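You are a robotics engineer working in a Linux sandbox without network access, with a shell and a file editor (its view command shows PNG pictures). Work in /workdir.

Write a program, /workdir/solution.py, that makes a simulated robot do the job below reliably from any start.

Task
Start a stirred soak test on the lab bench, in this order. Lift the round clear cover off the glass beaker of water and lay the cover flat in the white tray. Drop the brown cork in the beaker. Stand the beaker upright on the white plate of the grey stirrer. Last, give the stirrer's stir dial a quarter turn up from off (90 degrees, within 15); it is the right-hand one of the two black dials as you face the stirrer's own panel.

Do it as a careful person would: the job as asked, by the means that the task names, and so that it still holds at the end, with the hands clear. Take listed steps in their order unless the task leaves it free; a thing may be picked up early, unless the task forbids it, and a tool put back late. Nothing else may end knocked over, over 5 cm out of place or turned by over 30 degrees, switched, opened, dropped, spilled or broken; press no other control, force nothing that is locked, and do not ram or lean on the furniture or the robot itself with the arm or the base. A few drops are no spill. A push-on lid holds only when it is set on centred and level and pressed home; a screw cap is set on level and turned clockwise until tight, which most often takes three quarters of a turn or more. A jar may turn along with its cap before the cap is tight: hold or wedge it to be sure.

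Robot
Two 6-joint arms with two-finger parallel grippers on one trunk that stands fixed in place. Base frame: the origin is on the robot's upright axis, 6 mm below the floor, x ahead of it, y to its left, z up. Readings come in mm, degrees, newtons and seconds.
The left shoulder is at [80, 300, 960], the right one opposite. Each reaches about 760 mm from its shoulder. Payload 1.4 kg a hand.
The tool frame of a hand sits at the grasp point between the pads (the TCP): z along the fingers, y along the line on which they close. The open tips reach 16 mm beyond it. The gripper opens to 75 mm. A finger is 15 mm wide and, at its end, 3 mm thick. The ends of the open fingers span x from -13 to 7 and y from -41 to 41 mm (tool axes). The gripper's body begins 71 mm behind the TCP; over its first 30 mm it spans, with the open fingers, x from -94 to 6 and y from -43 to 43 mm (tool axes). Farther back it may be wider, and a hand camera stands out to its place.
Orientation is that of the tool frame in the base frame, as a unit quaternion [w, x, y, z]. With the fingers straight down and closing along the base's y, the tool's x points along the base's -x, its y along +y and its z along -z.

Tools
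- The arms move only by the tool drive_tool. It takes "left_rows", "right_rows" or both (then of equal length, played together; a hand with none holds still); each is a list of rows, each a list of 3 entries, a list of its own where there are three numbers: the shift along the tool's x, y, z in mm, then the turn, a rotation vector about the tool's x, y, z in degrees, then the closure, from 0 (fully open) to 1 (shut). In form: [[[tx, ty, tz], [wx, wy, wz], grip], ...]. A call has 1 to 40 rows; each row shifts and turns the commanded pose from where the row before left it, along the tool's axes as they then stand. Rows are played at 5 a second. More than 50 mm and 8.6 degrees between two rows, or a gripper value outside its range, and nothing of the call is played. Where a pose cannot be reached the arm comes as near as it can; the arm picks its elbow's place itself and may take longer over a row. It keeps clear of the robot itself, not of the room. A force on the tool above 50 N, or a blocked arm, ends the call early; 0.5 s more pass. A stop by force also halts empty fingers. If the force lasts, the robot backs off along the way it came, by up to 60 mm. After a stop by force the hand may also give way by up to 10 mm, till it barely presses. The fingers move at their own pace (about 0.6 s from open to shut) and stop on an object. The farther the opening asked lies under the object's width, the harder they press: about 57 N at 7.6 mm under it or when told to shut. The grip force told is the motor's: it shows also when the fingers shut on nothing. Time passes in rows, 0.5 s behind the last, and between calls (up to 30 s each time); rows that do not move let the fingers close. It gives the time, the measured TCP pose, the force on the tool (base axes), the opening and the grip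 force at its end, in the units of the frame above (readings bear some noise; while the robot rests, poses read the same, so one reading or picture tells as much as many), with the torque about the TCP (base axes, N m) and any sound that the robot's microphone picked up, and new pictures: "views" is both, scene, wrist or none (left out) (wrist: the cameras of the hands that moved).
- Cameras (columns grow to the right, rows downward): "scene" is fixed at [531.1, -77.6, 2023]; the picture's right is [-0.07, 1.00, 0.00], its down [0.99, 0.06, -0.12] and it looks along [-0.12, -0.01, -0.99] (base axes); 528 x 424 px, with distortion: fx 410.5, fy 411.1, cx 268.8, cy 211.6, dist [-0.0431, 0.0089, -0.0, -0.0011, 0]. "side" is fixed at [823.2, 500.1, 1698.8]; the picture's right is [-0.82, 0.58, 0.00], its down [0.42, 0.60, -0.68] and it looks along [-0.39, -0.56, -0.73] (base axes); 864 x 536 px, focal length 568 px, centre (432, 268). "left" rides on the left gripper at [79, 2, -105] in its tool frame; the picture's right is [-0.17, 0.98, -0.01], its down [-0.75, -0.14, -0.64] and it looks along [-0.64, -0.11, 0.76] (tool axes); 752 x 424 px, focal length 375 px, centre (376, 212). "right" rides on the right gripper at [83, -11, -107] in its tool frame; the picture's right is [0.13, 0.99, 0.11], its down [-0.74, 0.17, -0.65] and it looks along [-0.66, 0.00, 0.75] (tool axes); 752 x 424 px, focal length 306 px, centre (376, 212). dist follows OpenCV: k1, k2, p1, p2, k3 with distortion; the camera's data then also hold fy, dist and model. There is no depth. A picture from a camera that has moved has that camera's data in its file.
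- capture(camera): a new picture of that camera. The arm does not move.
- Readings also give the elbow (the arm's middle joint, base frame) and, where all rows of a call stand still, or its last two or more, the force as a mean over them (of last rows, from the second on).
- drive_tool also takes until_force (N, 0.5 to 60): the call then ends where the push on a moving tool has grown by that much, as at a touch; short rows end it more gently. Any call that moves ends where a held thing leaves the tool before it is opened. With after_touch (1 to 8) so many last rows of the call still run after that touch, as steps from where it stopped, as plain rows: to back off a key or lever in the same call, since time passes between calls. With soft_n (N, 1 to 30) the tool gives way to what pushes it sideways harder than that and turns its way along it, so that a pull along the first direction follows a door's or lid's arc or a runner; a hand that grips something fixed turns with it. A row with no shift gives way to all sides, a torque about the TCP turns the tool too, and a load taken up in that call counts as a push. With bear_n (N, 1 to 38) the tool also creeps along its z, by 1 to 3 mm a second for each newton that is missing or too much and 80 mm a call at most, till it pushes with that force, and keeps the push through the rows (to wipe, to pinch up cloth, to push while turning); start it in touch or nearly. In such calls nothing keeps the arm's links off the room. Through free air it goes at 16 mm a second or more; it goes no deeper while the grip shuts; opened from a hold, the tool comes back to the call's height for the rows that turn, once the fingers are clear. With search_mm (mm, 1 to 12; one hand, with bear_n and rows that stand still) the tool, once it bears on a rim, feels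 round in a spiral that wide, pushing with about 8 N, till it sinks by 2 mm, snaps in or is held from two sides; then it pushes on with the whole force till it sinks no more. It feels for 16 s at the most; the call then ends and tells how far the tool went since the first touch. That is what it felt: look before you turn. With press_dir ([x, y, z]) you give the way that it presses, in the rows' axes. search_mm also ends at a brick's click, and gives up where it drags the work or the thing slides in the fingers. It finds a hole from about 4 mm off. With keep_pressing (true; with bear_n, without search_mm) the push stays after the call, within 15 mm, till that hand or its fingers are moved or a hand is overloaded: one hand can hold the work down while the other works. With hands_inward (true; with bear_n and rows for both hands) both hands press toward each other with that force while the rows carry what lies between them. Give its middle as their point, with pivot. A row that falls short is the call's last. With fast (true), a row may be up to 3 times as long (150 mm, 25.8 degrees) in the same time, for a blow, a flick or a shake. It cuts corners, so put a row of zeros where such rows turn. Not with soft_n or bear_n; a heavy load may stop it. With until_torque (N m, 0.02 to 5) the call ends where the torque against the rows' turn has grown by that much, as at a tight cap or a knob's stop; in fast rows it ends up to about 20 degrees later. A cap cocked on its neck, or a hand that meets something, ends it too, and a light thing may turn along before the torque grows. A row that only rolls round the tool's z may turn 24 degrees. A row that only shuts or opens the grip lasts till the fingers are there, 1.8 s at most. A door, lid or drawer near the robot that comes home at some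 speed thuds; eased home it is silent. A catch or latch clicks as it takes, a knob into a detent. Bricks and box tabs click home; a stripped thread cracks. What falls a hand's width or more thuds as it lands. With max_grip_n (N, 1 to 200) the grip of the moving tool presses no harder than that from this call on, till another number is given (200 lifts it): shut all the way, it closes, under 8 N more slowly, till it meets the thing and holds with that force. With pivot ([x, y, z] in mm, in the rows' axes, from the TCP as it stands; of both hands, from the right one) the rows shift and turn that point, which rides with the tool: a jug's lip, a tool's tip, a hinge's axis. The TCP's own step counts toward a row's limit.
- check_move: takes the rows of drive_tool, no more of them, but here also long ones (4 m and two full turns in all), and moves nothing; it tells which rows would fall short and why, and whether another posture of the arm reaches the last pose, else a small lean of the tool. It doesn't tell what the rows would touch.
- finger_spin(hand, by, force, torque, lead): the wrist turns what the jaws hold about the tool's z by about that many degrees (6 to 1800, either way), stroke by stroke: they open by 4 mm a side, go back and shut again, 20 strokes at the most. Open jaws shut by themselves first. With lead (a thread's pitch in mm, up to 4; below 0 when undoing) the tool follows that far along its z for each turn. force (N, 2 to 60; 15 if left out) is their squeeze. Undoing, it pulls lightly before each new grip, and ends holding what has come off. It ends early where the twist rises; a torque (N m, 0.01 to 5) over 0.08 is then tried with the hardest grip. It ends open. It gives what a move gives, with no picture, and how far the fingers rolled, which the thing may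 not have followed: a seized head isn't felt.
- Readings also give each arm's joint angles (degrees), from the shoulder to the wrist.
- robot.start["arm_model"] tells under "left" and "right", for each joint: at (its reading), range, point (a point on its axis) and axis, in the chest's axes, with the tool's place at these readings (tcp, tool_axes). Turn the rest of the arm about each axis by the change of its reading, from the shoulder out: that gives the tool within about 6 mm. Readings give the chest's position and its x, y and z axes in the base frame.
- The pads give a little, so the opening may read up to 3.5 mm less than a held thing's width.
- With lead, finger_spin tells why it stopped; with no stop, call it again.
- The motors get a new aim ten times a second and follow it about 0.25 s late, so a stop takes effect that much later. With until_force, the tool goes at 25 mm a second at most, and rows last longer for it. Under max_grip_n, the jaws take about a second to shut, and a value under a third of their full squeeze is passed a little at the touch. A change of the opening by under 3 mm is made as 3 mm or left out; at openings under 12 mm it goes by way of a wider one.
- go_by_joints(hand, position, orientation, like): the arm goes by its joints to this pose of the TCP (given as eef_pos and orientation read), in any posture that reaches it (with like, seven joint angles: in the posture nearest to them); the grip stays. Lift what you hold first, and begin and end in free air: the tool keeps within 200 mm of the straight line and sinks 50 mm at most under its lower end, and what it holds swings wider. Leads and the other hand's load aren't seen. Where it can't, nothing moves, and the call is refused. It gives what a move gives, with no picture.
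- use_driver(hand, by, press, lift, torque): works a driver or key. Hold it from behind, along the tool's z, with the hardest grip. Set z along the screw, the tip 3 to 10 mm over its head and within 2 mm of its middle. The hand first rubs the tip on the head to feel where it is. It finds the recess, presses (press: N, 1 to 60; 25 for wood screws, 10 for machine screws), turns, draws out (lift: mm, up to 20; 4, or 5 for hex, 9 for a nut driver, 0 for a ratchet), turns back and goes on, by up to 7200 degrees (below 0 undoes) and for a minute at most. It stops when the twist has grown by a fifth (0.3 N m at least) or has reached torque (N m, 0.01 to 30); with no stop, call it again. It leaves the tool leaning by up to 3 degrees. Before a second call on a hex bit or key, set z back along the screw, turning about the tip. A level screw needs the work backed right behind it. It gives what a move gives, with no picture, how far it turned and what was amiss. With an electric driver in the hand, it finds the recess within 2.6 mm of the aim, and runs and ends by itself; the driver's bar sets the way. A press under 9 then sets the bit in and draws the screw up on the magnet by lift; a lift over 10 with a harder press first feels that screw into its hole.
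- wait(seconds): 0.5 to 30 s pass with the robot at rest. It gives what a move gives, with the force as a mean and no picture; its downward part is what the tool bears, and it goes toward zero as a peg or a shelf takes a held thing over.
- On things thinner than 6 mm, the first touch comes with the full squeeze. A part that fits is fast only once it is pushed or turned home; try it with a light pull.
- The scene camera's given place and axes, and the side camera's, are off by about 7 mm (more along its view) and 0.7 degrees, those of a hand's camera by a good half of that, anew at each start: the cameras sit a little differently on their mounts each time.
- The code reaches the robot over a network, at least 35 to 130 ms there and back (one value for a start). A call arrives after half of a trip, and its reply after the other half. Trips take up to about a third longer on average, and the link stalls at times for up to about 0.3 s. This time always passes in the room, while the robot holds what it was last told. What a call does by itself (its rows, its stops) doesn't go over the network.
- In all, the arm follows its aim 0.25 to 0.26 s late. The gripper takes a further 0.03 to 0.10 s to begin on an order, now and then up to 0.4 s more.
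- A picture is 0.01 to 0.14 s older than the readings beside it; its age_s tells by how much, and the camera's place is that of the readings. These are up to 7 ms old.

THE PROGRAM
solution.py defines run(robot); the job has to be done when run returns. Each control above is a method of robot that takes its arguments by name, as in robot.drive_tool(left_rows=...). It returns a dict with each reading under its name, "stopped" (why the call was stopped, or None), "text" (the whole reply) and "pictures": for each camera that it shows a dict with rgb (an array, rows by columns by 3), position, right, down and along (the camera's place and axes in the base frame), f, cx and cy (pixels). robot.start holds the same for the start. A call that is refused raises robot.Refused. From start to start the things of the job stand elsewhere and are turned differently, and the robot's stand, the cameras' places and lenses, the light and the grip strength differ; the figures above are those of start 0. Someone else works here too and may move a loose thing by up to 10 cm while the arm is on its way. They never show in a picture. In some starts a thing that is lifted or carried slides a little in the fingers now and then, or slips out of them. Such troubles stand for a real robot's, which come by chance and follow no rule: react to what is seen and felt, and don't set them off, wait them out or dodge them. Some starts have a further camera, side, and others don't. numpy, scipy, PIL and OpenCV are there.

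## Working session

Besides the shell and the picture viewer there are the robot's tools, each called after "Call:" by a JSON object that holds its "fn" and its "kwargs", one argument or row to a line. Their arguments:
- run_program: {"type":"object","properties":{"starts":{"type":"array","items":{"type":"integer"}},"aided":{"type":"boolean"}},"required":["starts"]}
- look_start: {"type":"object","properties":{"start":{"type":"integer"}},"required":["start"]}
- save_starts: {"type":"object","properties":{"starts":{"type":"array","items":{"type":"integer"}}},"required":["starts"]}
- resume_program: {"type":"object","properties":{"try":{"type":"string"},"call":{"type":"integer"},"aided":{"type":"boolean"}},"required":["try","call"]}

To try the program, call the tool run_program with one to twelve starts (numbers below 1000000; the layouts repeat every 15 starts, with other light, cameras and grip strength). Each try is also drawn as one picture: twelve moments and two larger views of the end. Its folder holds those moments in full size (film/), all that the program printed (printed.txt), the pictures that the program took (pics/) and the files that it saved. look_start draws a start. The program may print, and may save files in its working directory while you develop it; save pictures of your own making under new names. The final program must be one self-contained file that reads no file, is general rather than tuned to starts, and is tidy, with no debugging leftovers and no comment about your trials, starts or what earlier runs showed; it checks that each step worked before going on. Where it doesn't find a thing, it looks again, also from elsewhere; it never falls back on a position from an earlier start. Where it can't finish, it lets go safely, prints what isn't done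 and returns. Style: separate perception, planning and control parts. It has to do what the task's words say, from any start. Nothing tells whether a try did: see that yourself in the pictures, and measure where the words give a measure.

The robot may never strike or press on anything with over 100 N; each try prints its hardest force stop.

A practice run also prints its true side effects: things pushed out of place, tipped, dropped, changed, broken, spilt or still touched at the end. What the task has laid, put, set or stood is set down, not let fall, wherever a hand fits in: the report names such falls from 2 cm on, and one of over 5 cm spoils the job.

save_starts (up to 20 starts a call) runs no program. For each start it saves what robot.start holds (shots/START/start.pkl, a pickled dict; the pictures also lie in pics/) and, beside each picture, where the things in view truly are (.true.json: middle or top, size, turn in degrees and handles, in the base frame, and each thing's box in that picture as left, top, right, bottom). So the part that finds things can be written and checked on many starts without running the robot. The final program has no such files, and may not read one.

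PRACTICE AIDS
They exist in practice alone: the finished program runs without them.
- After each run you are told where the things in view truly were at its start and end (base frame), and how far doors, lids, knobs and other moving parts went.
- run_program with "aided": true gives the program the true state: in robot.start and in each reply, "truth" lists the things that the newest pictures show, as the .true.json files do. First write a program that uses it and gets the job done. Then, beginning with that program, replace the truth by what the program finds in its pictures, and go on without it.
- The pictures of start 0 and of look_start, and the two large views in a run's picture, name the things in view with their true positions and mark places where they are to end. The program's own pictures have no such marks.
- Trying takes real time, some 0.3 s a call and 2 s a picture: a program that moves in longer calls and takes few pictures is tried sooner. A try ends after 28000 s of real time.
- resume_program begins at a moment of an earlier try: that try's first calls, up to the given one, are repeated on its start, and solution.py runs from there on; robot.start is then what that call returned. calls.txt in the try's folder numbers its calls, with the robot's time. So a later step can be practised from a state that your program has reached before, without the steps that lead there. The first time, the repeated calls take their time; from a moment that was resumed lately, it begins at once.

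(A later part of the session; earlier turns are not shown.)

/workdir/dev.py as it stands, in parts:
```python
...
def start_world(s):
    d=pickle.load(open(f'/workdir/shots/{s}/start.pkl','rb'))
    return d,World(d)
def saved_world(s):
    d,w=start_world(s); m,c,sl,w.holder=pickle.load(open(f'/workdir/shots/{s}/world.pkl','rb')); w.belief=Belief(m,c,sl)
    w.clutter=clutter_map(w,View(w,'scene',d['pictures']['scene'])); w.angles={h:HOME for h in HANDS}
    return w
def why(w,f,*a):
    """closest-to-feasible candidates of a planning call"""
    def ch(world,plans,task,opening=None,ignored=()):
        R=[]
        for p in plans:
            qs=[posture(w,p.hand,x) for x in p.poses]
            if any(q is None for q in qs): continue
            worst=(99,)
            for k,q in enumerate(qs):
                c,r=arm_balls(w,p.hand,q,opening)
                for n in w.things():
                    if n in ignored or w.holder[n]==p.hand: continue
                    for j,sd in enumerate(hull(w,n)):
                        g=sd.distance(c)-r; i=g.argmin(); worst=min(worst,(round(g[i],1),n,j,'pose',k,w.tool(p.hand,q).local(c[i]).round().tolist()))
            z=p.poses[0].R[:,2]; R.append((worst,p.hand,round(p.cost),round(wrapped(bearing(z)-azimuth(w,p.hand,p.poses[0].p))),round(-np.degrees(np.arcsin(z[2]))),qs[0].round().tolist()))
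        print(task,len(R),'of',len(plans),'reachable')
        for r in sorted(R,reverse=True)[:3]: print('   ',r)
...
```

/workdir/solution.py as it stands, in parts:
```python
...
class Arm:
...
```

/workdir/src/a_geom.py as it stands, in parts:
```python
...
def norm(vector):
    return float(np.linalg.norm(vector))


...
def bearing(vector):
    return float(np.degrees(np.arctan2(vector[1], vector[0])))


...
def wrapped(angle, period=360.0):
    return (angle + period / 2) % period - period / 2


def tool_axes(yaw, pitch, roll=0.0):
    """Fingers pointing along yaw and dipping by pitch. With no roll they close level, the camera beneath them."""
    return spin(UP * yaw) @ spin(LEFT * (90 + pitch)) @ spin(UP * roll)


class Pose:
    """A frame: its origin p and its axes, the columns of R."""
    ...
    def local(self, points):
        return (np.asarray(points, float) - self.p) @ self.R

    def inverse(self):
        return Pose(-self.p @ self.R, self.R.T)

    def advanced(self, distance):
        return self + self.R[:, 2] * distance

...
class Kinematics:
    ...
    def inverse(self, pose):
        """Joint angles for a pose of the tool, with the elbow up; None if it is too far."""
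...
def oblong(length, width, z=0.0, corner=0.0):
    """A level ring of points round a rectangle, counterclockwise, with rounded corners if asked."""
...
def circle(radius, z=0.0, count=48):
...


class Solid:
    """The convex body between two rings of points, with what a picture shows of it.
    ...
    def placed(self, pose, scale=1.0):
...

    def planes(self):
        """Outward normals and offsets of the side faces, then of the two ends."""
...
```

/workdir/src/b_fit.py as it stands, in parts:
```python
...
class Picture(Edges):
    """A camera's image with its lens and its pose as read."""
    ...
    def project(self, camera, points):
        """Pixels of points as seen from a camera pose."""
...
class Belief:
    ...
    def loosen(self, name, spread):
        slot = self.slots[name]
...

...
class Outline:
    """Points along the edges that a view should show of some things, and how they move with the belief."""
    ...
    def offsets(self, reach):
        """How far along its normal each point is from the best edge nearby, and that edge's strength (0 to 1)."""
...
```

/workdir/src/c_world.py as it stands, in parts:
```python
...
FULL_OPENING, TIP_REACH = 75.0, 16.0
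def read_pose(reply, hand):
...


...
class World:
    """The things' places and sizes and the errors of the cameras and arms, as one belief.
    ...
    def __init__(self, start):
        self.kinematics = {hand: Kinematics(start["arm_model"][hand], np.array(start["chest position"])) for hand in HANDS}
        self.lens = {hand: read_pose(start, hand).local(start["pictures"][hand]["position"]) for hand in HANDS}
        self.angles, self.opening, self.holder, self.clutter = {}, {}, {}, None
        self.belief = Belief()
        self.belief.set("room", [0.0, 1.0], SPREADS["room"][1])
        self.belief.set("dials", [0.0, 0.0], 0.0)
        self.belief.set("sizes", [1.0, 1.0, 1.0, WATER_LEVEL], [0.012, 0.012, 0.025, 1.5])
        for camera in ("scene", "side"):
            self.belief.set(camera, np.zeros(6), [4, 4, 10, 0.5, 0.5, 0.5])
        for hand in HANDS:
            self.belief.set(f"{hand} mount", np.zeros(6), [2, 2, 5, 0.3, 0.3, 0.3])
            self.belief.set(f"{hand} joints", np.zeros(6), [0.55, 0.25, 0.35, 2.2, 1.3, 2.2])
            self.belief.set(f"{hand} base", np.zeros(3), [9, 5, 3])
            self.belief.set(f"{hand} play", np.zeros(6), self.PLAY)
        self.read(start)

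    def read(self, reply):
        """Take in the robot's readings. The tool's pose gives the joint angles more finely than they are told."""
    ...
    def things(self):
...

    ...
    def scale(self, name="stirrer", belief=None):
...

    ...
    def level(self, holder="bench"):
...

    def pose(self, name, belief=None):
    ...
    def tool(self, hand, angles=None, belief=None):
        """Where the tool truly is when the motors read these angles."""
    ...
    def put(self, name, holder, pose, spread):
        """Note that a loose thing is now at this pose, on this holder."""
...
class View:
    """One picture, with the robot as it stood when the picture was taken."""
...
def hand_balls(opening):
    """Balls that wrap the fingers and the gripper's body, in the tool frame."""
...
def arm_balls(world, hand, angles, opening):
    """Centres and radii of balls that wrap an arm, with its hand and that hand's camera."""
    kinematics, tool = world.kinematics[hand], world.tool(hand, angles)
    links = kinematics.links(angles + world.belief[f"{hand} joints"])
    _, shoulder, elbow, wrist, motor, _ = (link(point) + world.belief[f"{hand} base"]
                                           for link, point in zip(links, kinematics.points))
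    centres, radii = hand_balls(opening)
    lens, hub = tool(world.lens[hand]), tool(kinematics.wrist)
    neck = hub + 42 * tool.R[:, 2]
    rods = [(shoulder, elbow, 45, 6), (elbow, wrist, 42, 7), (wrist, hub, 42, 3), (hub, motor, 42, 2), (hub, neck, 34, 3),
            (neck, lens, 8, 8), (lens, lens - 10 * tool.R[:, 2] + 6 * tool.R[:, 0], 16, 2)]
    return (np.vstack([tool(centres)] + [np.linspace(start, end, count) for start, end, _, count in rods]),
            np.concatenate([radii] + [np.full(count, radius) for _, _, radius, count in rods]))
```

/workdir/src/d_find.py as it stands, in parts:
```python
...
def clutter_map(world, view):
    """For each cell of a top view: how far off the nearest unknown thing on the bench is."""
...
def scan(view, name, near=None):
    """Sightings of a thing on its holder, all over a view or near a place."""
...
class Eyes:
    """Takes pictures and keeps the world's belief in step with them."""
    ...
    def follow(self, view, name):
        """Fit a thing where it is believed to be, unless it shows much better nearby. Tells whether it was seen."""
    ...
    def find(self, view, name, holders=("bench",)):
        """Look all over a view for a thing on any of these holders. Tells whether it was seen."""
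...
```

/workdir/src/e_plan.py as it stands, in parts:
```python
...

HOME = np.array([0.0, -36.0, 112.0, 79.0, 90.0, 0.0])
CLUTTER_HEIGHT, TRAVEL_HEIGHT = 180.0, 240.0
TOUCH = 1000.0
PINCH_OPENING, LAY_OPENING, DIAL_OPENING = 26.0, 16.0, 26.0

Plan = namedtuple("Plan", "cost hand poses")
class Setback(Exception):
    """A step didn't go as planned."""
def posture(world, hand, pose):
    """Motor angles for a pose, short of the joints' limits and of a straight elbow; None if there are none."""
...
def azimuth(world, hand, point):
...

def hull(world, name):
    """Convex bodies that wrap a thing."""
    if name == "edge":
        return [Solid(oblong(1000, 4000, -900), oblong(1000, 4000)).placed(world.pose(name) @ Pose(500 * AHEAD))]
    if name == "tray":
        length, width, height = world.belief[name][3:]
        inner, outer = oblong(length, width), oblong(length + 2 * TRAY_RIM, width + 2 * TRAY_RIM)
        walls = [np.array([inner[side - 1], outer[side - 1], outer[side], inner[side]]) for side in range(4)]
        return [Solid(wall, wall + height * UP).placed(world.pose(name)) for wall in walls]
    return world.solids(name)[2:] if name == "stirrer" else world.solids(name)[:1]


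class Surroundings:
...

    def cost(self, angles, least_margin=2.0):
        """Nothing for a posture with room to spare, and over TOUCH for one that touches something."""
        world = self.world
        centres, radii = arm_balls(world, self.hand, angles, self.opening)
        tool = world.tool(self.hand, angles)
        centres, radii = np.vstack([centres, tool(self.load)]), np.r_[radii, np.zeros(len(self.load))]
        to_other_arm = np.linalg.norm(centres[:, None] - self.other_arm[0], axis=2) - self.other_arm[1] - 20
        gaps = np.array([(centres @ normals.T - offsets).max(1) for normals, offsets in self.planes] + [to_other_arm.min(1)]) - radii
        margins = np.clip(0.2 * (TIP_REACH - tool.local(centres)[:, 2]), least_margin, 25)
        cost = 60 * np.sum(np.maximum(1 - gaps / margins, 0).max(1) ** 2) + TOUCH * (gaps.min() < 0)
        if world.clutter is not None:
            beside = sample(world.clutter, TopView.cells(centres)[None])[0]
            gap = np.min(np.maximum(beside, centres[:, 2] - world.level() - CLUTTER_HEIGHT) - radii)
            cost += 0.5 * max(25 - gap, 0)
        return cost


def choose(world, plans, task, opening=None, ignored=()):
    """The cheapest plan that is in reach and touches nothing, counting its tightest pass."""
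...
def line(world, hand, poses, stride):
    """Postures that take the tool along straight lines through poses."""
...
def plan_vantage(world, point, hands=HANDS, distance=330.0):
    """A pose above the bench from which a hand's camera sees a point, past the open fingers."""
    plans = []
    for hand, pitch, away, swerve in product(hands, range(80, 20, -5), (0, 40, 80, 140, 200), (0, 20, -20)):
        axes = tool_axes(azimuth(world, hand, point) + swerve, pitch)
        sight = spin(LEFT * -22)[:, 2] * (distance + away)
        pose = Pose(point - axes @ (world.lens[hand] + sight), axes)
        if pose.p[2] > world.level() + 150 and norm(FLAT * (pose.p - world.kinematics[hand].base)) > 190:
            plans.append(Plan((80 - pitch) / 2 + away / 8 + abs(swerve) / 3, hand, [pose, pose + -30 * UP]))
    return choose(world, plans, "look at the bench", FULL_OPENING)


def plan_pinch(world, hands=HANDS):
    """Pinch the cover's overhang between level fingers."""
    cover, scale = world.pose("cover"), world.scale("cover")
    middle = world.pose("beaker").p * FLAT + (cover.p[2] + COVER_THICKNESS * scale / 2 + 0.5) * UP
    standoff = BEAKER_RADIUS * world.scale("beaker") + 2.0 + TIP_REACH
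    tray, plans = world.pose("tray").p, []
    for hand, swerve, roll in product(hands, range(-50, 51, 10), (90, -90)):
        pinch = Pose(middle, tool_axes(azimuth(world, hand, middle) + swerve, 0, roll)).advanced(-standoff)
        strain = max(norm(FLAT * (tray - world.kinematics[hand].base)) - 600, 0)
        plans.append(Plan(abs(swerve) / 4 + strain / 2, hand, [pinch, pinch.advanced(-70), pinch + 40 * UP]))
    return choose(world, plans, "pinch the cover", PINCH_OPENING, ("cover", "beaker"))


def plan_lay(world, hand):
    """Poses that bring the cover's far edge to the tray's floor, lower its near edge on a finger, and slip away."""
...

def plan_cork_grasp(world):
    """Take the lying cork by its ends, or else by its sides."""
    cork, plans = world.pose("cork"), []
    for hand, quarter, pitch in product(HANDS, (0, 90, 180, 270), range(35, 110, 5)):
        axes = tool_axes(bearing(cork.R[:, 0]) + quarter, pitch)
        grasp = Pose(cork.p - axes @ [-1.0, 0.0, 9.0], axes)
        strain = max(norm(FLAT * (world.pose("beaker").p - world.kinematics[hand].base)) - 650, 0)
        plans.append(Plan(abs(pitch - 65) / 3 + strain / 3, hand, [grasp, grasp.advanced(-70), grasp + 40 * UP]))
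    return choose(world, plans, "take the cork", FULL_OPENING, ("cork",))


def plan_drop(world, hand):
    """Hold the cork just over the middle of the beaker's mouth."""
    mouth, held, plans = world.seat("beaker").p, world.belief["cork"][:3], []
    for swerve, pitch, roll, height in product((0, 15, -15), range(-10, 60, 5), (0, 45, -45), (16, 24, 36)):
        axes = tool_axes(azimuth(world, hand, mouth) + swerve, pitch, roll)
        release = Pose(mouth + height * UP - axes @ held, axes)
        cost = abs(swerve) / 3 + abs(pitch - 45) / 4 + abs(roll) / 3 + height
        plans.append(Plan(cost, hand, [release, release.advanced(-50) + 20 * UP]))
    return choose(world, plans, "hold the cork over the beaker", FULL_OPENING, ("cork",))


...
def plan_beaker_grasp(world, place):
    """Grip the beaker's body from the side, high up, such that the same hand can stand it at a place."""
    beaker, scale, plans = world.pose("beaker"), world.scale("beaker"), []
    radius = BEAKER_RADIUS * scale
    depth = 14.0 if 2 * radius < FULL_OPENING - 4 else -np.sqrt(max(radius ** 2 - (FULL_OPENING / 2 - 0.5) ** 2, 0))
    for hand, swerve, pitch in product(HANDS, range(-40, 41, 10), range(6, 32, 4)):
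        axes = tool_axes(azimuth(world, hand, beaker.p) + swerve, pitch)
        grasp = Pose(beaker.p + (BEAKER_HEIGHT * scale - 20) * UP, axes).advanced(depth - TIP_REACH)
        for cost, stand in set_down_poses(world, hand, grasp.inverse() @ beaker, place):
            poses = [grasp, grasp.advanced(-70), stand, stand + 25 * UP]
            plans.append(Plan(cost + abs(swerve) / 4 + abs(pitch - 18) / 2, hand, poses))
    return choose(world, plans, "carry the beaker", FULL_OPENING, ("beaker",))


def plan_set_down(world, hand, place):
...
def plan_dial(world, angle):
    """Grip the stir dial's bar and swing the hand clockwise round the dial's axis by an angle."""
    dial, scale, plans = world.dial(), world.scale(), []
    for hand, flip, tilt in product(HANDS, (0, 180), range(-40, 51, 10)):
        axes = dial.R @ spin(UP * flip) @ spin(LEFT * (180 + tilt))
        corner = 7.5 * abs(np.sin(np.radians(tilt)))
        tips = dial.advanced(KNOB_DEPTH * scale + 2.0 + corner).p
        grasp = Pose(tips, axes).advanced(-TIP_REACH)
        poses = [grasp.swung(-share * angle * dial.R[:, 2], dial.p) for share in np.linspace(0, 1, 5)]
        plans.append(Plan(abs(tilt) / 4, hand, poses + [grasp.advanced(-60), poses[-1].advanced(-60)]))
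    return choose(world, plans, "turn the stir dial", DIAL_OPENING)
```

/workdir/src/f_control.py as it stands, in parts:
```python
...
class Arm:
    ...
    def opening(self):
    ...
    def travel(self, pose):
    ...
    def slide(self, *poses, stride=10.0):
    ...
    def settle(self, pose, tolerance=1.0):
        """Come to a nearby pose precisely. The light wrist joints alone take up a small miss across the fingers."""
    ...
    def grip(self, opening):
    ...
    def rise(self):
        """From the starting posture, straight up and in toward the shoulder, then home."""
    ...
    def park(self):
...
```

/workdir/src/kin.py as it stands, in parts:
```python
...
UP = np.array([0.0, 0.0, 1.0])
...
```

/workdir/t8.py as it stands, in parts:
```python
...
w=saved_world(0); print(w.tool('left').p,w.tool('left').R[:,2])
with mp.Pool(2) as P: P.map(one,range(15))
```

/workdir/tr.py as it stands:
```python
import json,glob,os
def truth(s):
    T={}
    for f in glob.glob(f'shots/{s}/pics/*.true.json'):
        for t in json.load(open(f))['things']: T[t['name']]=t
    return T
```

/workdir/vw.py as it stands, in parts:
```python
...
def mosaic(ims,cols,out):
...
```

```bash
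cd /workdir && python3 - <<'E'
p='src/e_plan.py'; s=open(p).read()
a=s.index('def hull('); b=s.index('    def cost(self, angles')
s=s[:a]+'''def hulls(world):
    """Convex bodies that wrap the things, each with its name."""
    for name in world.things():
        if name == "edge":
            yield name, Solid(oblong(1000, 4000, -900), oblong(1000, 4000)).placed(world.pose(name) @ Pose(500 * AHEAD))
        elif name == "tray":
            length, width, height = world.belief[name][3:]
            inner, outer = oblong(length, width), oblong(length + 2 * TRAY_RIM, width + 2 * TRAY_RIM)
            for side in range(4):
                wall = np.array([inner[side - 1], outer[side - 1], outer[side], inner[side]])
                yield name, Solid(wall, wall + height * UP).placed(world.pose(name))
        elif name == "stirrer":
            yield from zip(("plate", "housing", "stir knob", "stir bar", "heat knob", "heat bar"), world.solids(name)[2:])
        else:
            yield name, world.solids(name)[0]


class Surroundings:
    """What an arm and its load have to keep clear of."""

    def __init__(self, world, hand, opening=None, ignored=()):
        self.world, self.hand = world, hand
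        self.opening = world.opening[hand] if opening is None else opening
        solids = [(world.holder.get(name) == hand, solid) for name, solid in hulls(world) if name not in ignored]
        self.planes = [solid.planes() for held, solid in solids if not held]
        self.load = world.tool(hand).local(np.vstack([np.zeros((0, 3))] + [solid.points[::4] for held, solid in solids if held]))
        other, = set(HANDS) - {hand}
        self.other_arm = arm_balls(world, other, world.angles[other], world.opening[other])

'''+s[b:]
s=s.replace("HOME = np.array([0.0, -36.0, 112.0, 79.0, 90.0, 0.0])","HOME = np.array([0.0, -25.0, 88.0, 82.0, 90.0, 0.0])")
s=s.replace('"turn the stir dial", DIAL_OPENING)','"turn the stir dial", DIAL_OPENING, ("stir bar",))')
s=s.replace('''    for hand, quarter, pitch in product(HANDS, (0, 90, 180, 270), range(35, 110, 5)):
        axes = tool_axes(bearing(cork.R[:, 0]) + quarter, pitch)
''','''    for hand, quarter, askew, pitch in product(HANDS, (0, 90, 180, 270), (0, 0.5, -0.5, 1, -1), range(15, 110, 5)):
        axes = tool_axes(bearing(cork.R[:, 0]) + quarter + askew * (12 if quarter % 180 else 30), pitch)
''').replace("abs(pitch - 65) / 3 + strain / 3","abs(pitch - 65) / 3 + 20 * askew ** 2 + strain / 3")
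s=s.replace('''    for hand, swerve, pitch in product(HANDS, range(-40, 41, 10), range(6, 32, 4)):''','''    for hand, swerve, pitch, below in product(HANDS, range(-40, 41, 10), range(10, 32, 3), (20, 13)):''')
s=s.replace("(BEAKER_HEIGHT * scale - 20) * UP","(BEAKER_HEIGHT * scale - below) * UP").replace("abs(pitch - 18) / 2, hand","abs(pitch - 18) / 2 + 20 - below, hand")
open(p,'w').write(s)
p='dev.py'; s=open(p).read()
s=s.replace('''                for n in w.things():
                    if n in ignored or w.holder[n]==p.hand: continue
                    for j,sd in enumerate(hull(w,n)):
''','''                for n,sd in hulls(w):
                    if n in ignored or w.holder.get(n)==p.hand: continue
                    for j in [0]:
''')
open(p,'w').write(s)
E
python3 -c "
from dev import *
for s in range(20):
    w=saved_world(s); T=truth(s%15); e=w.pose('cover').p-T['sample pot lid']['centre']
    if norm(e)>30:
        print(s,e); d,w0=start_world(s); w.angles=w0.angles; v=View(w,'scene',d['pictures']['scene'])
        for x in scan(v,'beaker'): print('  ',round(x.rating,2),w.pose('cover',x.belief).p-T['sample pot lid']['centre'])
print(w.tool('left').p)
"; sed -i 's/range(15))/[s for s in range(15) if s!=8])/' t8.py; python3 t8.py
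```

```text
[ 261.13  299.88 1141.86]
[ 261.22  299.94 1141.76] [ 0.57 -0.   -0.82]
2 pinch r c1 y0 p-0 r-90 | lay r c38 y-0 p26 r-64 | cork l c3 y-20 p70 r0 | drop l c16 y-0 p45 r0 | beaker l c9 y10 p28 r0 | dial l c4 y11 p19 r0 |
0 pinch r c2 y-11 p-0 r90 | lay r c62 y-0 p30 r60 | cork l c34 y-4 p50 r0 | drop l c43 y15 p5 r0 | beaker l c37 y10 p13 r0 1.1s | dial r c0 y-45 p9 r-0 |
3 pinch r c0 y0 p-0 r-90 | lay r c44 y-0 p30 r-60 | cork NONE beaker r c14 y0 p19 r0 1.3s | dial l c0 y7 p9 r0 |
4 pinch r c2 y0 p-0 r-90 | lay r c40 y0 p30 r-60 | cork l c3 y-14 p75 r0 | drop l c16 y0 p45 r0 | beaker l c12 y30 p25 r0 1.1s | dial l c0 y24 p9 r0 |
1 pinch r c1 y0 p-0 r-90 | lay r c42 y-0 p26 r-64 | cork l c62 y-64 p75 r0 | drop l c52 y15 p10 r0 | beaker r c58 y20 p19 r0 3.7s | dial r c0 y-48 p9 r0 |
6 pinch r c0 y0 p-0 r90 | lay r c43 y-11 p30 r60 | cork l c34 y-21 p45 r0 | drop l c22 y-0 p20 r0 | beaker l c10 y0 p19 r0 | dial l c0 y-5 p9 r0 |
5 pinch r c45 y44 p-0 r90 | lay r c45 y-22 p30 r60 | cork r c64 y-51 p15 r0 | drop r c16 y-0 p45 r0 | beaker r c18 y30 p25 r0 3.5s | dial l c0 y-17 p9 r0 |
7 pinch r c0 y0 p-0 r90 | lay r c44 y0 p30 r60 | cork l c1 y-1 p65 r0 | drop l c26 y15 p25 r0 | beaker l c7 y20 p19 r0 | dial r c0 y-36 p9 r0 |
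11 pinch r c27 y0 p-0 r90 | lay r c44 y0 p26 r64 | cork l c55 y5 p60 r0 | drop l c47 y15 p10 r0 | beaker NONE dial l c0 y46 p9 r0 |
9 pinch r c4 y0 p-0 r90 | lay r c43 y0 p30 r60 | cork l c10 y-5 p60 r0 | drop l c37 y-0 p20 r0 | beaker l c34 y20 p16 r0 2.3s | dial l c13 y23 p9 r0 |
12 pinch r c32 y0 p-0 r-90 | lay r c40 y0 p30 r-60 | cork l c4 y-11 p70 r0 | drop l c17 y-0 p40 r0 | beaker l c11 y30 p25 r0 | dial l c0 y30 p9 r0 |
10 pinch r c0 y0 p-0 r90 | lay r c40 y0 p30 r60 | cork l c1 y-13 p65 r0 | drop l c19 y0 p35 r0 | beaker l c11 y30 p22 r0 | dial l c0 y25 p9 r0 |
13 pinch r c0 y0 p-0 r-90 | lay r c43 y0 p26 r-64 | cork l c24 y-1 p70 r0 | drop l c25 y15 p30 r0 | beaker l c10 y20 p25 r0 | dial r c0 y-36 p9 r-0 |
14 pinch r c11 y44 p-0 r90 | lay r c40 y0 p30 r60 | cork NONE beaker r c7 y0 p28 r0 | dial l c2 y-18 p9 r0 |
```

```bash
cd /workdir && sed -i 's/product(hands, range(-50, 51, 10), (90, -90))/product(hands, range(-80, 81, 10), (90, -90))/; s/\[pinch, pinch.advanced(-70), pinch + 40 \* UP\]/[pinch, pinch.advanced(-45), pinch + 40 * UP]/' src/e_plan.py && cat > t9.py <<'E'
from dev import *
import multiprocessing as mp
def one(s):
    w=saved_world(s); c=w.pose('cork'); E=w.pose('edge'); h='right'; az=azimuth(w,h,c.p)
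    out=[f"{s} cork in edge {E.local(c.p)} in stirrer {w.pose('stirrer').local(c.p)} az-normal {az-bearing(E.R[:,0]):.0f} axis-az {wrapped(bearing(c.R[:,0])-az,180):.0f} r {norm(FLAT*(c.p-w.kinematics[h].base)):.0f}"]
    R=[]; S={o:Surroundings(w,h,o,('cork',)) for o in (50,70)}
    for sw,p,r in product(range(-70,61,5),range(0,70,5),range(-30,31,10)):
        A=tool_axes(az+sw,p,r); mis=np.degrees(np.arccos(abs(A[:,1]@c.R[:,0])))
        if 15<mis<55: continue
        for dz in (0,3):
            g=Pose(c.p+dz*UP-A@[-1,0,9],A); q=posture(w,h,g)
            if q is None: continue
            k=S[70 if mis<45 else 50].cost(q)
            if k<TOUCH: R.append((round(k),sw,p,r,dz,round(mis),round(q[2])))
    out+=[f'   {len(R)}: '+str(sorted(R)[:7]),'   side: '+str(sorted(r for r in R if r[5]>45)[:6])]
    print('\n'.join(out))
    why(w,plan_pinch)
with mp.Pool(2) as P: P.map(one,(3,5,8,14))
E
python3 t9.py | sed 's/np.float64//g'
```

```text
5 cork in edge [105.77 180.73  11.26] in stirrer [-163.97  132.2    11.26] az-normal 57 axis-az 33 r 670
   14: [(22, -50, 20, 0, 3, 7, 35), (27, -50, 20, 0, 0, 7, 35), (30, -45, 25, 0, 3, 12, 38), (34, -45, 20, 0, 0, 12, 49), (34, -45, 20, 0, 3, 12, 49), (35, -50, 15, 0, 0, 7, 45), (35, -50, 15, 0, 3, 7, 45)]
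   side: []
pinch the cover 6 of 68 reachable
    (((20.5), 'tray', 0, 'pose', 1, [-94.0, 43.0, -101.0]), 'right', 12, 55, 0, [-44.0, 37.0, 136.0, -83.0, 16.0, -90.0])
    (((20.5), 'tray', 0, 'pose', 0, [-69.0, -43.0, -101.0]), 'right', 12, 55, 0, [-47.0, 46.0, 113.0, -69.0, 13.0, 90.0])
    (((20.5), 'tray', 0, 'pose', 0, [-94.0, -43.0, -101.0]), 'right', 10, 44, 0, [-47.0, 42.0, 124.0, -76.0, 23.0, 90.0])
8 cork in edge [105.26 177.25  11.15] in stirrer [-111.24  181.07   11.15] az-normal 60 axis-az 33 r 664
   26: [(8, -45, 30, 0, 3, 12, 32), (11, -50, 20, 0, 3, 7, 42), (13, -45, 25, 0, 3, 12, 45), (15, -55, 15, 0, 3, 2, 35), (19, -45, 20, 0, 3, 12, 53), (20, -55, 15, 0, 0, 2, 35), (21, -50, 15, 0, 0, 7, 50)]
   side: [(107, 0, 45, 0, 3, 57, 36), (167, 0, 45, 0, 0, 57, 37)]
pinch the cover 0 of 68 reachable
3 cork in edge [118.51 211.85  12.74] in stirrer [-148.85  196.34   12.74] az-normal 54 axis-az 39 r 647
   6: [(52, -45, 25, 0, 0, 6, 37), (52, -45, 25, 0, 3, 6, 36), (55, -50, 20, 0, 0, 1, 37), (55, -50, 20, 0, 3, 1, 36), (59, -40, 30, 0, 0, 11, 33), (59, -40, 30, 0, 3, 11, 31)]
   side: []
pinch the cover 22 of 68 reachable
    (((33.5), 'tray', 0, 'pose', 1, [-44.0, -0.0, -166.0]), 'right', 0, 0, 0, [-17.0, -3.0, 149.0, -56.0, 99.0, -90.0])
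    (((31.4), 'tray', 0, 'pose', 0, [-50.0, -0.0, -203.0]), 'right', 2, 11, 0, [-26.0, -5.0, 150.0, -56.0, 81.0, -90.0])
    (((31.4), 'tray', 0, 'pose', 0, [-61.0, -0.0, -199.0]), 'right', 5, 23, 0, [-34.0, -3.0, 149.0, -56.0, 63.0, -90.0])
14 cork in edge [105.69 179.06  11.35] in stirrer [-141.15  151.76   11.35] az-normal 61 axis-az 33 r 698
   4: [(69, -45, 10, 0, 3, 12, 40), (72, -45, 10, 0, 0, 12, 40), (76, -45, 15, 0, 3, 12, 31), (82, -45, 15, 0, 0, 12, 31)]
   side: []
pinch the cover 8 of 68 reachable
    (((25.0), 'housing', 0, 'pose', 0, [-94.0, -0.0, -71.0]), 'right', 8, -33, 0, [4.0, 37.0, 134.0, -80.0, 145.0, -90.0])
    (((21.1), 'tray', 0, 'pose', 0, [6.0, -43.0, -101.0]), 'right', 12, 55, 0, [-48.0, 45.0, 113.0, -69.0, 13.0, 90.0])
    (((21.1), 'tray', 0, 'pose', 0, [6.0, -43.0, -101.0]), 'right', 10, 44, 0, [-47.0, 40.0, 124.0, -75.0, 23.0, 90.0])
```

```bash
cd /workdir && cat > t10.py <<'E'
from dev import *
ims=[]
for s in range(20):
    d,w=start_world(s)
    for cam in ('side','scene'):
        if cam not in d['pictures']: continue
        P=Picture(d['pictures'][cam])
        for h in HANDS:
            C=Picture(d['pictures'][h]).pose; z=P.pose.local(C.p)[2]/P.focal[0]
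            c=P.project(P.pose,C.p)
            if z>1.75 or (c<40).any() or (c>P.size-40).any(): continue
            x,y=c.astype(int)-32; im=cv2.resize(P.rgb[y:y+64,x:x+64],None,fx=4,fy=4,interpolation=cv2.INTER_CUBIC); im=cv2.convertScaleAbs(im,alpha=2)
            cube=np.array(list(product((-10,10),(-10,10),(-20,0)))); u=((P.project(P.pose,C(cube))-[x,y]+.5)*4).astype(int)
            for i in range(8):
                for j in range(i):
                    if (cube[i]!=cube[j]).sum()==1: cv2.line(im,u[i].tolist(),u[j].tolist(),(0,255,0) if cube[i][2]==cube[j][2]==0 else (255,0,0),1)
            ims.append(im)
    if s<6: print(s,w.lens)
mosaic(ims[:18],6,'v/a.png')
E
python3 t10.py
```

```text
0 {'left': array([  78.75,    2.11, -105.42]), 'right': array([  82.77,  -10.43, -105.94])}
1 {'left': array([  85.22,    2.7 , -104.49]), 'right': array([  77.3 ,   -5.62, -104.35])}
2 {'left': array([  88.23,    4.15, -108.36]), 'right': array([  84.51,   -1.81, -102.75])}
3 {'left': array([  88.36,   12.26, -108.9 ]), 'right': array([  85.25,  -13.28, -105.  ])}
4 {'left': array([  82.67,    5.11, -105.1 ]), 'right': array([  77.8 ,  -12.41, -102.3 ])}
5 {'left': array([  77.95,   10.51, -104.24]), 'right': array([  78.74,  -10.28, -103.96])}
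```

View /workdir/v/a.png

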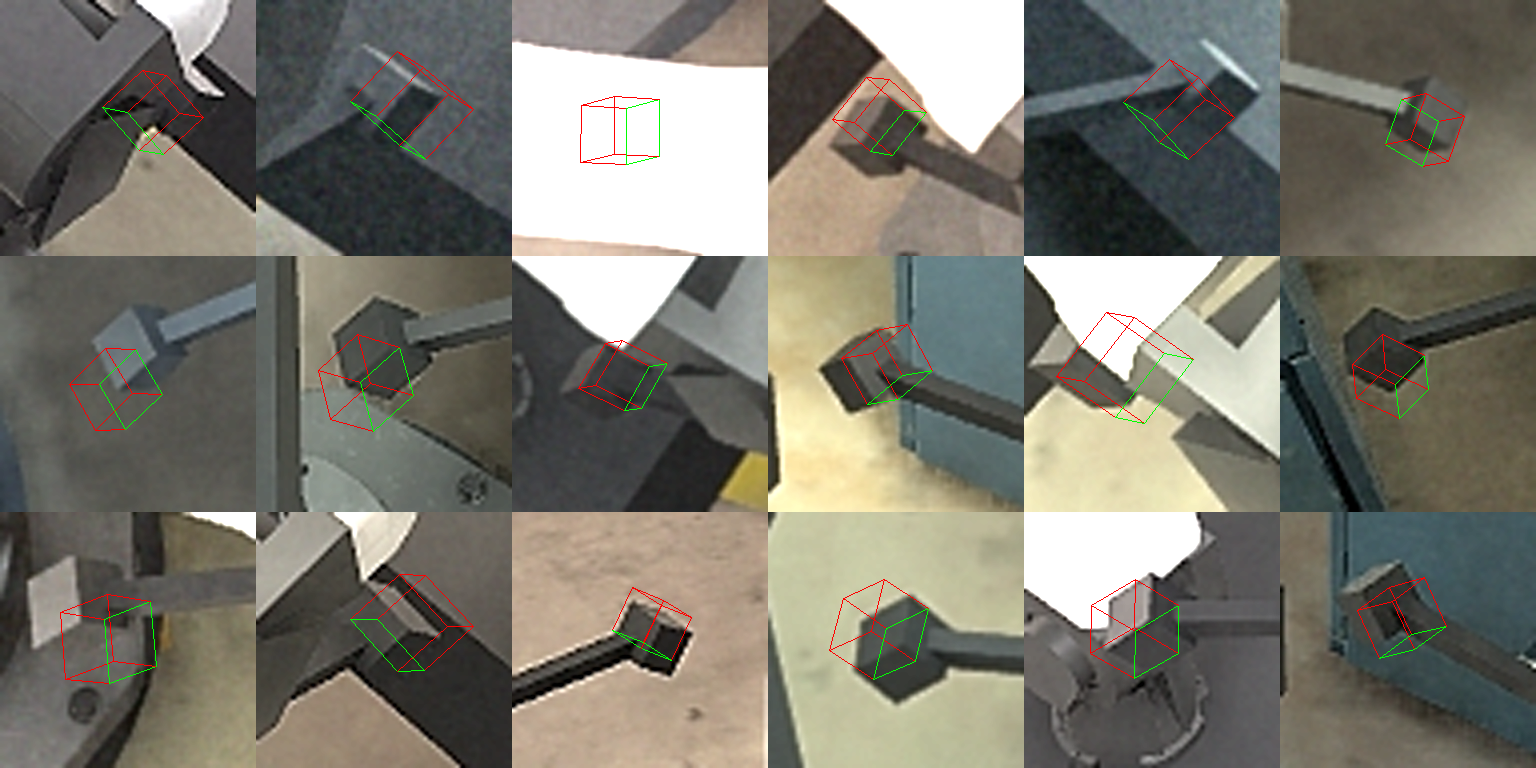

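```bash
cd /workdir && python3 - <<'E'
p='src/c_world.py'; s=open(p).read()
s=s.replace('''read_pose(start, hand).local(start["pictures"][hand]["position"])''','''read_pose(start, hand).inverse() @ Picture(start["pictures"][hand]).pose''')
s=s.replace('''    lens, hub = tool(world.lens[hand]), tool(kinematics.wrist)''','''    camera, hub = tool(world.lens[hand].advanced(-12).p), tool(kinematics.wrist)''')
s=s.replace('''(neck, lens, 8, 8), (lens, lens - 10 * tool.R[:, 2] + 6 * tool.R[:, 0], 16, 2)]''','''(neck, camera, 7, 8), (camera, camera, 15, 1)]''')
open(p,'w').write(s.rstrip()+'\n\n\n')
p='src/e_plan.py'; s=open(p).read()
s=s.replace("(world.lens[hand] + sight)","(world.lens[hand].p + sight)")
a=s.index('    for hand, swerve, roll in product(hands, range(-80'); b=s.index('        strain = max(norm(FLAT * (tray')
s=s[:a]+'''    for hand, swerve, pitch, roll in product(hands, range(-60, 61, 10), (0, 3, 6, 9, 12), (90, -90)):
        yaw = azimuth(world, hand, middle) + swerve
        pinch = Pose(middle, tool_axes(yaw, pitch, roll)).advanced(-standoff)
'''+s[b:]
s=s.replace("Plan(abs(swerve) / 4 + strain / 2,","Plan(abs(swerve) / 4 + 2 * pitch + strain / 2,")
a=s.index('def plan_cork_grasp'); b=s.index('def plan_drop')
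s=s[:a]+'''def plan_cork_grasp(world):
    """Take the lying cork by its ends or by its sides, with the fingertips just above the bench."""
    cork, plans = world.pose("cork"), []
    floor, fingers = world.level(world.holder["cork"]), hand_balls(CORK_OPENING)[0][:16]
    for hand, swerve, pitch, roll in product(HANDS, range(-90, 91, 6), range(5, 100, 5), (0, 20, -20, 35, -35)):
        axes = tool_axes(azimuth(world, hand, cork.p) + swerve, pitch, roll)
        off_axis = abs(wrapped(bearing(axes[:, 1]) - bearing(cork.R[:, 0]), 180))
        askew = min(np.hypot(off_axis, roll) / 15, (90 - off_axis) / 35)
        if askew < 1:
            grasp = Pose(cork.p - axes @ [-1.0, 0.0, 9.0], axes)
            grasp += max(floor + 3.0 - grasp(fingers)[:, 2].min(), 0) * UP
            strain = max(norm(FLAT * (world.pose("beaker").p - world.kinematics[hand].base)) - 650, 0)
            cost = abs(pitch - 65) / 3 + abs(swerve) / 6 + abs(roll) + 20 * askew ** 2 + strain / 3
            plans.append(Plan(cost, hand, [grasp, grasp.advanced(-60), grasp + 40 * UP]))
    return choose(world, plans, "take the cork", CORK_OPENING, ("cork",))


'''+s[b:]
s=s.replace("PINCH_OPENING, LAY_OPENING, DIAL_OPENING = 26.0, 16.0, 26.0","PINCH_OPENING, LAY_OPENING, CORK_OPENING, DIAL_OPENING = 26.0, 16.0, 64.0, 26.0")
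s=s.replace('"hold the cork over the beaker", FULL_OPENING','"hold the cork over the beaker", CORK_OPENING')
open(p,'w').write(s)
E
cat > src/g_job.py <<'E'
# ======================================================================================================
# The job's steps
# ======================================================================================================

class Job:
    """Each step looks where its things are, acts, and looks again; it raises a Setback if it didn't work."""

    def __init__(self, robot):
        self.world = World(robot.start)
        self.eyes = Eyes(robot, self.world)
        self.arms = {hand: Arm(robot, self.world, hand) for hand in HANDS}
        self.lined_up = set()

    def survey(self):
        world, eyes = self.world, self.eyes
        for arm in self.arms.values():
            arm.rise()
        view = eyes.view("scene")
        for name in ("stirrer", "edge", "tray", "cork", "beaker"):
            if name == "beaker":
                world.holder["cover"] = "beaker"
                world.belief.set("cover", np.zeros(6), [1, 1, 0, 0, 0, 0])
            if not eyes.find(view, name):
                raise Setback(f"the {name} wasn't found")
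        world.belief.loosen("tray", [5, 5, 1, 10, 10, 0])
        world.clutter = clutter_map(world, view)

    def take_arm(self, hand):
        """An arm to work with, its errors measured and the other one out of the way."""
        arm = self.arms[hand]
        for other in self.arms.values():
            if other is not arm:
                other.park()
        if hand not in self.lined_up:
            arm.travel(plan_vantage(self.world, self.world.pose("stirrer")([-80, 0, 80]), [hand]).poses[0])
            if not self.eyes.follow(self.eyes.view(hand), "stirrer"):
                raise Setback(f"the {hand} camera doesn't see the stirrer")
            self.lined_up.add(hand)
        return arm

    def look(self, arm, *names):
        """Update things from a hand's camera; returns how far the first was from where it was believed."""
        before, view = self.world.pose(names[0]).p, self.eyes.view(arm.hand)
        for name in names:
            if not self.eyes.follow(view, name):
                raise Setback(f"the {name} isn't where it was")
        return norm(self.world.pose(names[0]).p - before)

    def approach(self, name, planner, opening, offsets):
        """Bring a hand to where a plan begins, looking on the way and planning anew if the thing has moved.

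        Returns the arm, and the plan's poses as they lie after the last look.
        """
        world = self.world
        for _ in range(6):
            plan = planner()
            fresh = plan.hand not in self.lined_up
            arm = self.take_arm(plan.hand)
            if fresh:
                continue
            relative = [world.pose(name).inverse() @ pose for pose in plan.poses]
            if opening:
                arm.grip(opening)
            for move, offset in zip((arm.travel, arm.slide), offsets):
                move(offset(world.pose(name) @ relative[0]))
                if self.look(arm, name) > 12:
                    break
            else:
                return arm, [world.pose(name) @ pose for pose in relative]
        raise Setback(f"the {name} doesn't stay put")

    def uncover(self):
        world = self.world
        arm, (pinch, back, lifted) = self.approach("beaker", lambda: plan_pinch(world), PINCH_OPENING, (
            lambda pose: pose.advanced(-45) + 50 * UP, lambda pose: pose.advanced(-25)))
        arm.settle(pinch.advanced(-12), 1.5)
        arm.settle(pinch)
        self.eyes.view(arm.hand)
        arm.grip(0)
        world.put("cover", arm.hand, world.pose("cover"), [1, 1, 1, 2, 2, 2])
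        arm.slide(lifted)
        self.look(arm, "cover", "beaker")
        arm, (touch, lowered, away, above) = self.approach("tray", lambda: plan_lay(world, arm.hand), None, (
            lambda pose: pose + 70 * UP,))
        arm.slide(touch + 10 * UP)
        arm.settle(touch, 2.0)
        self.eyes.view(arm.hand)
        arm.grip(LAY_OPENING)
        self.eyes.view(arm.hand)
        world.put("cover", "tray", Pose(world.pose("tray").p * FLAT + world.level("tray") * UP), [8, 8, 0, 0, 0, 0])
        arm.slide(lowered, stride=5)
        self.eyes.view(arm.hand)
        arm.slide(away, stride=5)
        self.look(arm, "cover")

    def add_cork(self):
        world = self.world
        arm, (grasp, back, lifted) = self.approach("cork", lambda: plan_cork_grasp(world), CORK_OPENING, (
            lambda pose: pose.advanced(-60) + 30 * UP, lambda pose: pose.advanced(-28)))
        arm.settle(grasp, 1.5)
        arm.grip(0)
        world.put("cork", arm.hand, world.pose("cork"), [2, 2, 2, 5, 5, 5])
        arm.slide(lifted)
        self.look(arm, "cork")
        arm, (release, away) = self.approach("beaker", lambda: plan_drop(world, arm.hand), None, (
            lambda pose: pose.advanced(-50) + 20 * UP,))
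        arm.settle(release, 2.0)
        self.eyes.view(arm.hand)
        arm.grip(CORK_OPENING)
        del world.holder["cork"]
        arm.slide(away)
        self.look(arm, "beaker")

    def move_beaker(self):
        world = self.world
        place = lambda: world.pose("stirrer").p * FLAT + world.level("plate") * UP
        arm, (grasp, *_) = self.approach("beaker", lambda: plan_beaker_grasp(world, place()), FULL_OPENING, (
            lambda pose: pose.advanced(-70) + 30 * UP, lambda pose: pose.advanced(-40)))
        arm.settle(grasp.advanced(-25), 0.7)
        self.look(arm, "beaker")
        arm.settle(grasp, 0.7)
        self.look(arm, "beaker")
        arm.grip(0)
        world.put("beaker", arm.hand, world.pose("beaker"), [1, 1, 1, 1, 1, 1])
        arm.slide(grasp + 25 * UP)
        self.look(arm, "beaker")
        arm, (stand, above, away) = self.approach("stirrer", lambda: plan_set_down(world, arm.hand, place()), None, (
            lambda pose: pose + 25 * UP,))
        self.look(arm, "beaker")
        arm.slide(stand + -2 * UP, stride=4)
        arm.grip(FULL_OPENING)
        world.put("beaker", "plate", Pose(world.pose("beaker").p * FLAT + world.level("plate") * UP), [3, 3, 0, 0, 0, 0])
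        arm.slide(away, stride=5)
        self.look(arm, "beaker")

    def turn_dial(self):
        world = self.world
        arm, poses = self.approach("stirrer", lambda: plan_dial(world, 90), DIAL_OPENING, (
            lambda pose: pose.advanced(-60) + 20 * UP, lambda pose: pose.advanced(-25)))
        arm.settle(poses[0])
        arm.grip(0)
        self.eyes.view(arm.hand)
        arm.slide(*poses[1:5])
        arm.settle(poses[4], 2)
        self.eyes.view(arm.hand)
        arm.grip(DIAL_OPENING)
        world.belief.set("dials", [90, 0], [20, 0])
        arm.slide(poses[-1])
        self.look(arm, "stirrer")
        arm.park()


def run(robot):
    job = Job(robot)
    for step in (job.survey, job.uncover, job.add_cork, job.move_beaker, job.turn_dial):
        step()
E
cat > src/z_debug.py <<'E'


# ---------------------------------------------------------------- dev only
import pickle, time, traceback, os
np.set_printoptions(precision=1, suppress=True, linewidth=250)
_out = open('out.txt', 'w'); _S = dict(n=0, calls=0, view=None, looks=[], clock=0, t0=time.time())
def log(*a): _out.write(' '.join(map(str, a)) + '\n'); _out.flush()
def _flush():
    v = _S['view']
    if v is None: return
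    w = v.world; _S['view'] = None
    try:
        o = Outline(v, w.belief, w.things() + [v.source] * (v.source in HANDS), spacing=6); im = v.picture.rgb.copy(); off, st = o.offsets(3.0)
        for (x, y), d, k in zip(o.spots, off, st): cv2.circle(im, (int(round(x)), int(round(y))), 1 if v.source in HANDS else 0, (0, 255, 0) if abs(d) < 1.2 and k > .3 else (255, 0, 0), -1)
    except Exception: im = v.picture.rgb
    cv2.imwrite(f"f{_S['n']:02d}.jpg", (im[::-1, ::-1] if v.source in HANDS else im)[..., ::-1])
class _Robot:
    def __init__(s, r): s.r, s.start, s.Refused = r, r.start, r.Refused
    def drive_tool(s, **k):
        _flush(); r = s.r.drive_tool(**k); _S['calls'] += 1; _S['reply'] = r; _S['clock'] = r['clock']
        extra = [l for l in r['text'].split('\n') if not l.startswith(('left_', 'right_', 'chest', 'clock')) and l.strip()]
        if r['stopped'] or any(('sound' in l or 'heard' in l or 'reach' in l) for l in extra) or _S['calls'] == 1: log('   TEXT', r['stopped'], extra)
        return r
    def capture(s, camera):
        _flush(); r = s.r.capture(camera=camera); _S['calls'] += 1; _S['n'] += 1; w = _S['world']
        _S['looks'].append(dict(n=_S['n'], cam=camera, pic=r['pictures'][camera], truth=r.get('truth'), belief=(w.belief.mean.copy(), w.belief.covariance.copy(), dict(w.belief.slots)),
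                                holder=dict(w.holder), angles=dict(w.angles), opening=dict(w.opening)))
        log(f"  PIC {_S['n']} {camera} call {_S['calls']} t {_S['clock']:.0f}", *[f"{t['name'].split()[-1]} {t['centre']} {t.get('tilt', t.get('now'))}" for t in r.get('truth') or [] if t['name'] in ('sample pot lid', 'lab beaker', 'agglomerate cork', 'stirrer plate stir dial')])
        return r
def _wrap(owner, name, after=None, before=None):
    f = owner[name] if isinstance(owner, dict) else getattr(owner, name)
    def g(*a, **k):
        b = before(*a, **k) if before else None
        r = f(*a, **k)
        if after: after(b, r, *a, **k)
        return r
    g.__name__ = name
    owner.__setitem__(name, g) if isinstance(owner, dict) else setattr(owner, name, g)
_R = []
def _seen(b, r, s, view, name, *a, **k):
    w = s.world; msg = ''
    if name in w.holder:
        P = w.pose(name); msg = f"{w.holder[name]} {P.p} tilt {np.degrees(np.arccos(min(1, P.R[2, 2]))):.1f}" + (f" moved {P.p - b}" if b is not None else '') + (f" in tool {w.tool(view.source).local(P.p)}" if view.source in HANDS else '')
        if name == 'tray': msg += f" {w.belief['tray'][2:]}"
        if name == 'beaker': msg += f" dia {70 * w.scale('beaker'):.1f}"
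        if name == 'stirrer': msg += f" dials {w.belief['dials']}"
    log('     seen', name, r, ' '.join(_R), msg); _R.clear()
def _viewed(b, r, s, source):
    _S['view'] = r; log('     anchors', ' '.join(_R), *([s.world.belief[f'{source} {g}'] for g in ('joints', 'base', 'mount', 'play')] if source in HANDS else [])); _R.clear()
def _followed(b, r, s, postures, *a, **k):
    w = s.world; R = _S['reply']
    log(f"    {s.hand[0]} n{len(postures)} at {s.tool.p} miss {s.tool.p - w.tool(s.hand, postures[-1]).p} F {np.array(R[s.hand + '_force'])}", *([w.angles[s.hand].round()] if len(postures) > 3 else []))
def _chosen(b, r, w, plans, task, *a, **k):
    P = r.poses[0]; z = P.R[:, 2]
    log(f"  PLAN {task} {r.hand} c{r.cost:.0f} y{wrapped(bearing(z) - azimuth(w, r.hand, P.p)):.0f} p{-np.degrees(np.arcsin(z[2])):.0f} r{np.degrees(np.arctan2(P.R[2, 1], -P.R[2, 0])):.0f} {time.time() - b:.1f}s")
_wrap(World, '__init__', lambda b, r, s, st: _S.update(world=s))
_wrap(globals(), 'sighting', lambda b, r, v, name, *a, **k: _R.append(f'{r.rating:.2f}'))
_wrap(globals(), 'choose', _chosen, lambda *a, **k: time.time())
_wrap(Eyes, 'view', _viewed)
for _n in ('follow', 'find'): _wrap(Eyes, _n, _seen, lambda s, v, name, *a, **k: s.world.pose(name).p if name in s.world.holder else None)
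_wrap(Arm, 'follow', _followed)
_wrap(Arm, 'grip', lambda b, r, s, o, *a, **k: log(f"    {s.hand[0]} GRIP {o:.1f} -> {s.opening} {_S['reply'][s.hand + '_gripper_force']} shift {s.tool.p - b} F {_S['reply'][s.hand + '_force']}"), lambda s, *a, **k: s.tool.p)
_wrap(Setback, '__init__', lambda b, r, s, *a: log('  SETBACK', *a))
for _n in ('survey', 'uncover', 'add_cork', 'move_beaker', 'turn_dial'): _wrap(Job, _n, None, lambda s, _n=_n: log('STEP', _n, f"call {_S['calls']} real {time.time() - _S['t0']:.0f}"))
_run = run
def run(robot):
    try: _run(_Robot(robot))
    except Exception: log(traceback.format_exc()); print('EXC', traceback.format_exc().split('\n')[-2])
    _flush(); log('END', f"calls {_S['calls']} real {time.time() - _S['t0']:.0f} clock {_S['clock']}")
    pickle.dump(dict(start=robot.start, looks=_S['looks']), open('looks.pkl', 'wb'))
E
cat > mk.sh <<'E'
#!/bin/bash
# ./mk.sh -> dev build, ./mk.sh final -> clean build
cd /workdir; python3 - "$1" <<'P'
import glob,sys
parts=[open(f).read().strip('\n') for f in sorted(glob.glob('src/[a-h]_*.py'))]
if sys.argv[1]!='final': parts.append(open('src/z_debug.py').read().strip('\n'))
if sys.argv[1].endswith('.py'): parts.append(open(sys.argv[1]).read())
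src='\n\n\n'.join(parts)+'\n'; compile(src,'solution.py','exec'); open('solution.py','w').write(src); print(len(src.split('\n')),'lines')
P
E
chmod +x mk.sh; ./mk.sh; sed -i 's/\[s for s in range(15) if s!=8\])/range(15))/' t8.py; python3 t8.py | grep -E "^(3|5|8|14|1) "
```

```text
1543 lines
3 pinch r c0 y0 p-0 r-90 | lay r c44 y-0 p30 r-60 | cork r c65 y-43 p20 r0 1.1s | drop r c29 y0 p45 r0 | beaker r c14 y0 p19 r0 1.4s | dial l c0 y7 p9 r0 |
1 pinch r c1 y0 p-0 r-90 | lay r c42 y-0 p26 r-64 | cork l c44 y12 p35 r0 | drop l c51 y15 p10 r0 | beaker r c58 y10 p19 r0 3.7s | dial r c0 y-48 p9 r0 |
8 pinch r c14 y-34 p3 r-87 | lay r c40 y0 p30 r-60 | cork r c38 y-55 p10 r0 | drop r c16 y-0 p45 r0 | beaker r c4 y0 p25 r0 | dial l c0 y8 p9 r0 |
5 pinch r c12 y0 p6 r84 | lay r c45 y-22 p30 r60 | cork r c42 y-49 p15 r0 | drop r c16 y-0 p45 r0 | beaker r c17 y20 p25 r0 3.0s | dial l c0 y-17 p9 r0 |
14 pinch r c8 y-33 p-0 r-90 | lay r c40 y0 p30 r-60 | cork r c77 y-49 p5 r0 1.0s | drop r c16 y0 p45 r0 | beaker r c5 y0 p28 r0 | dial l c2 y-18 p9 r0 |
```

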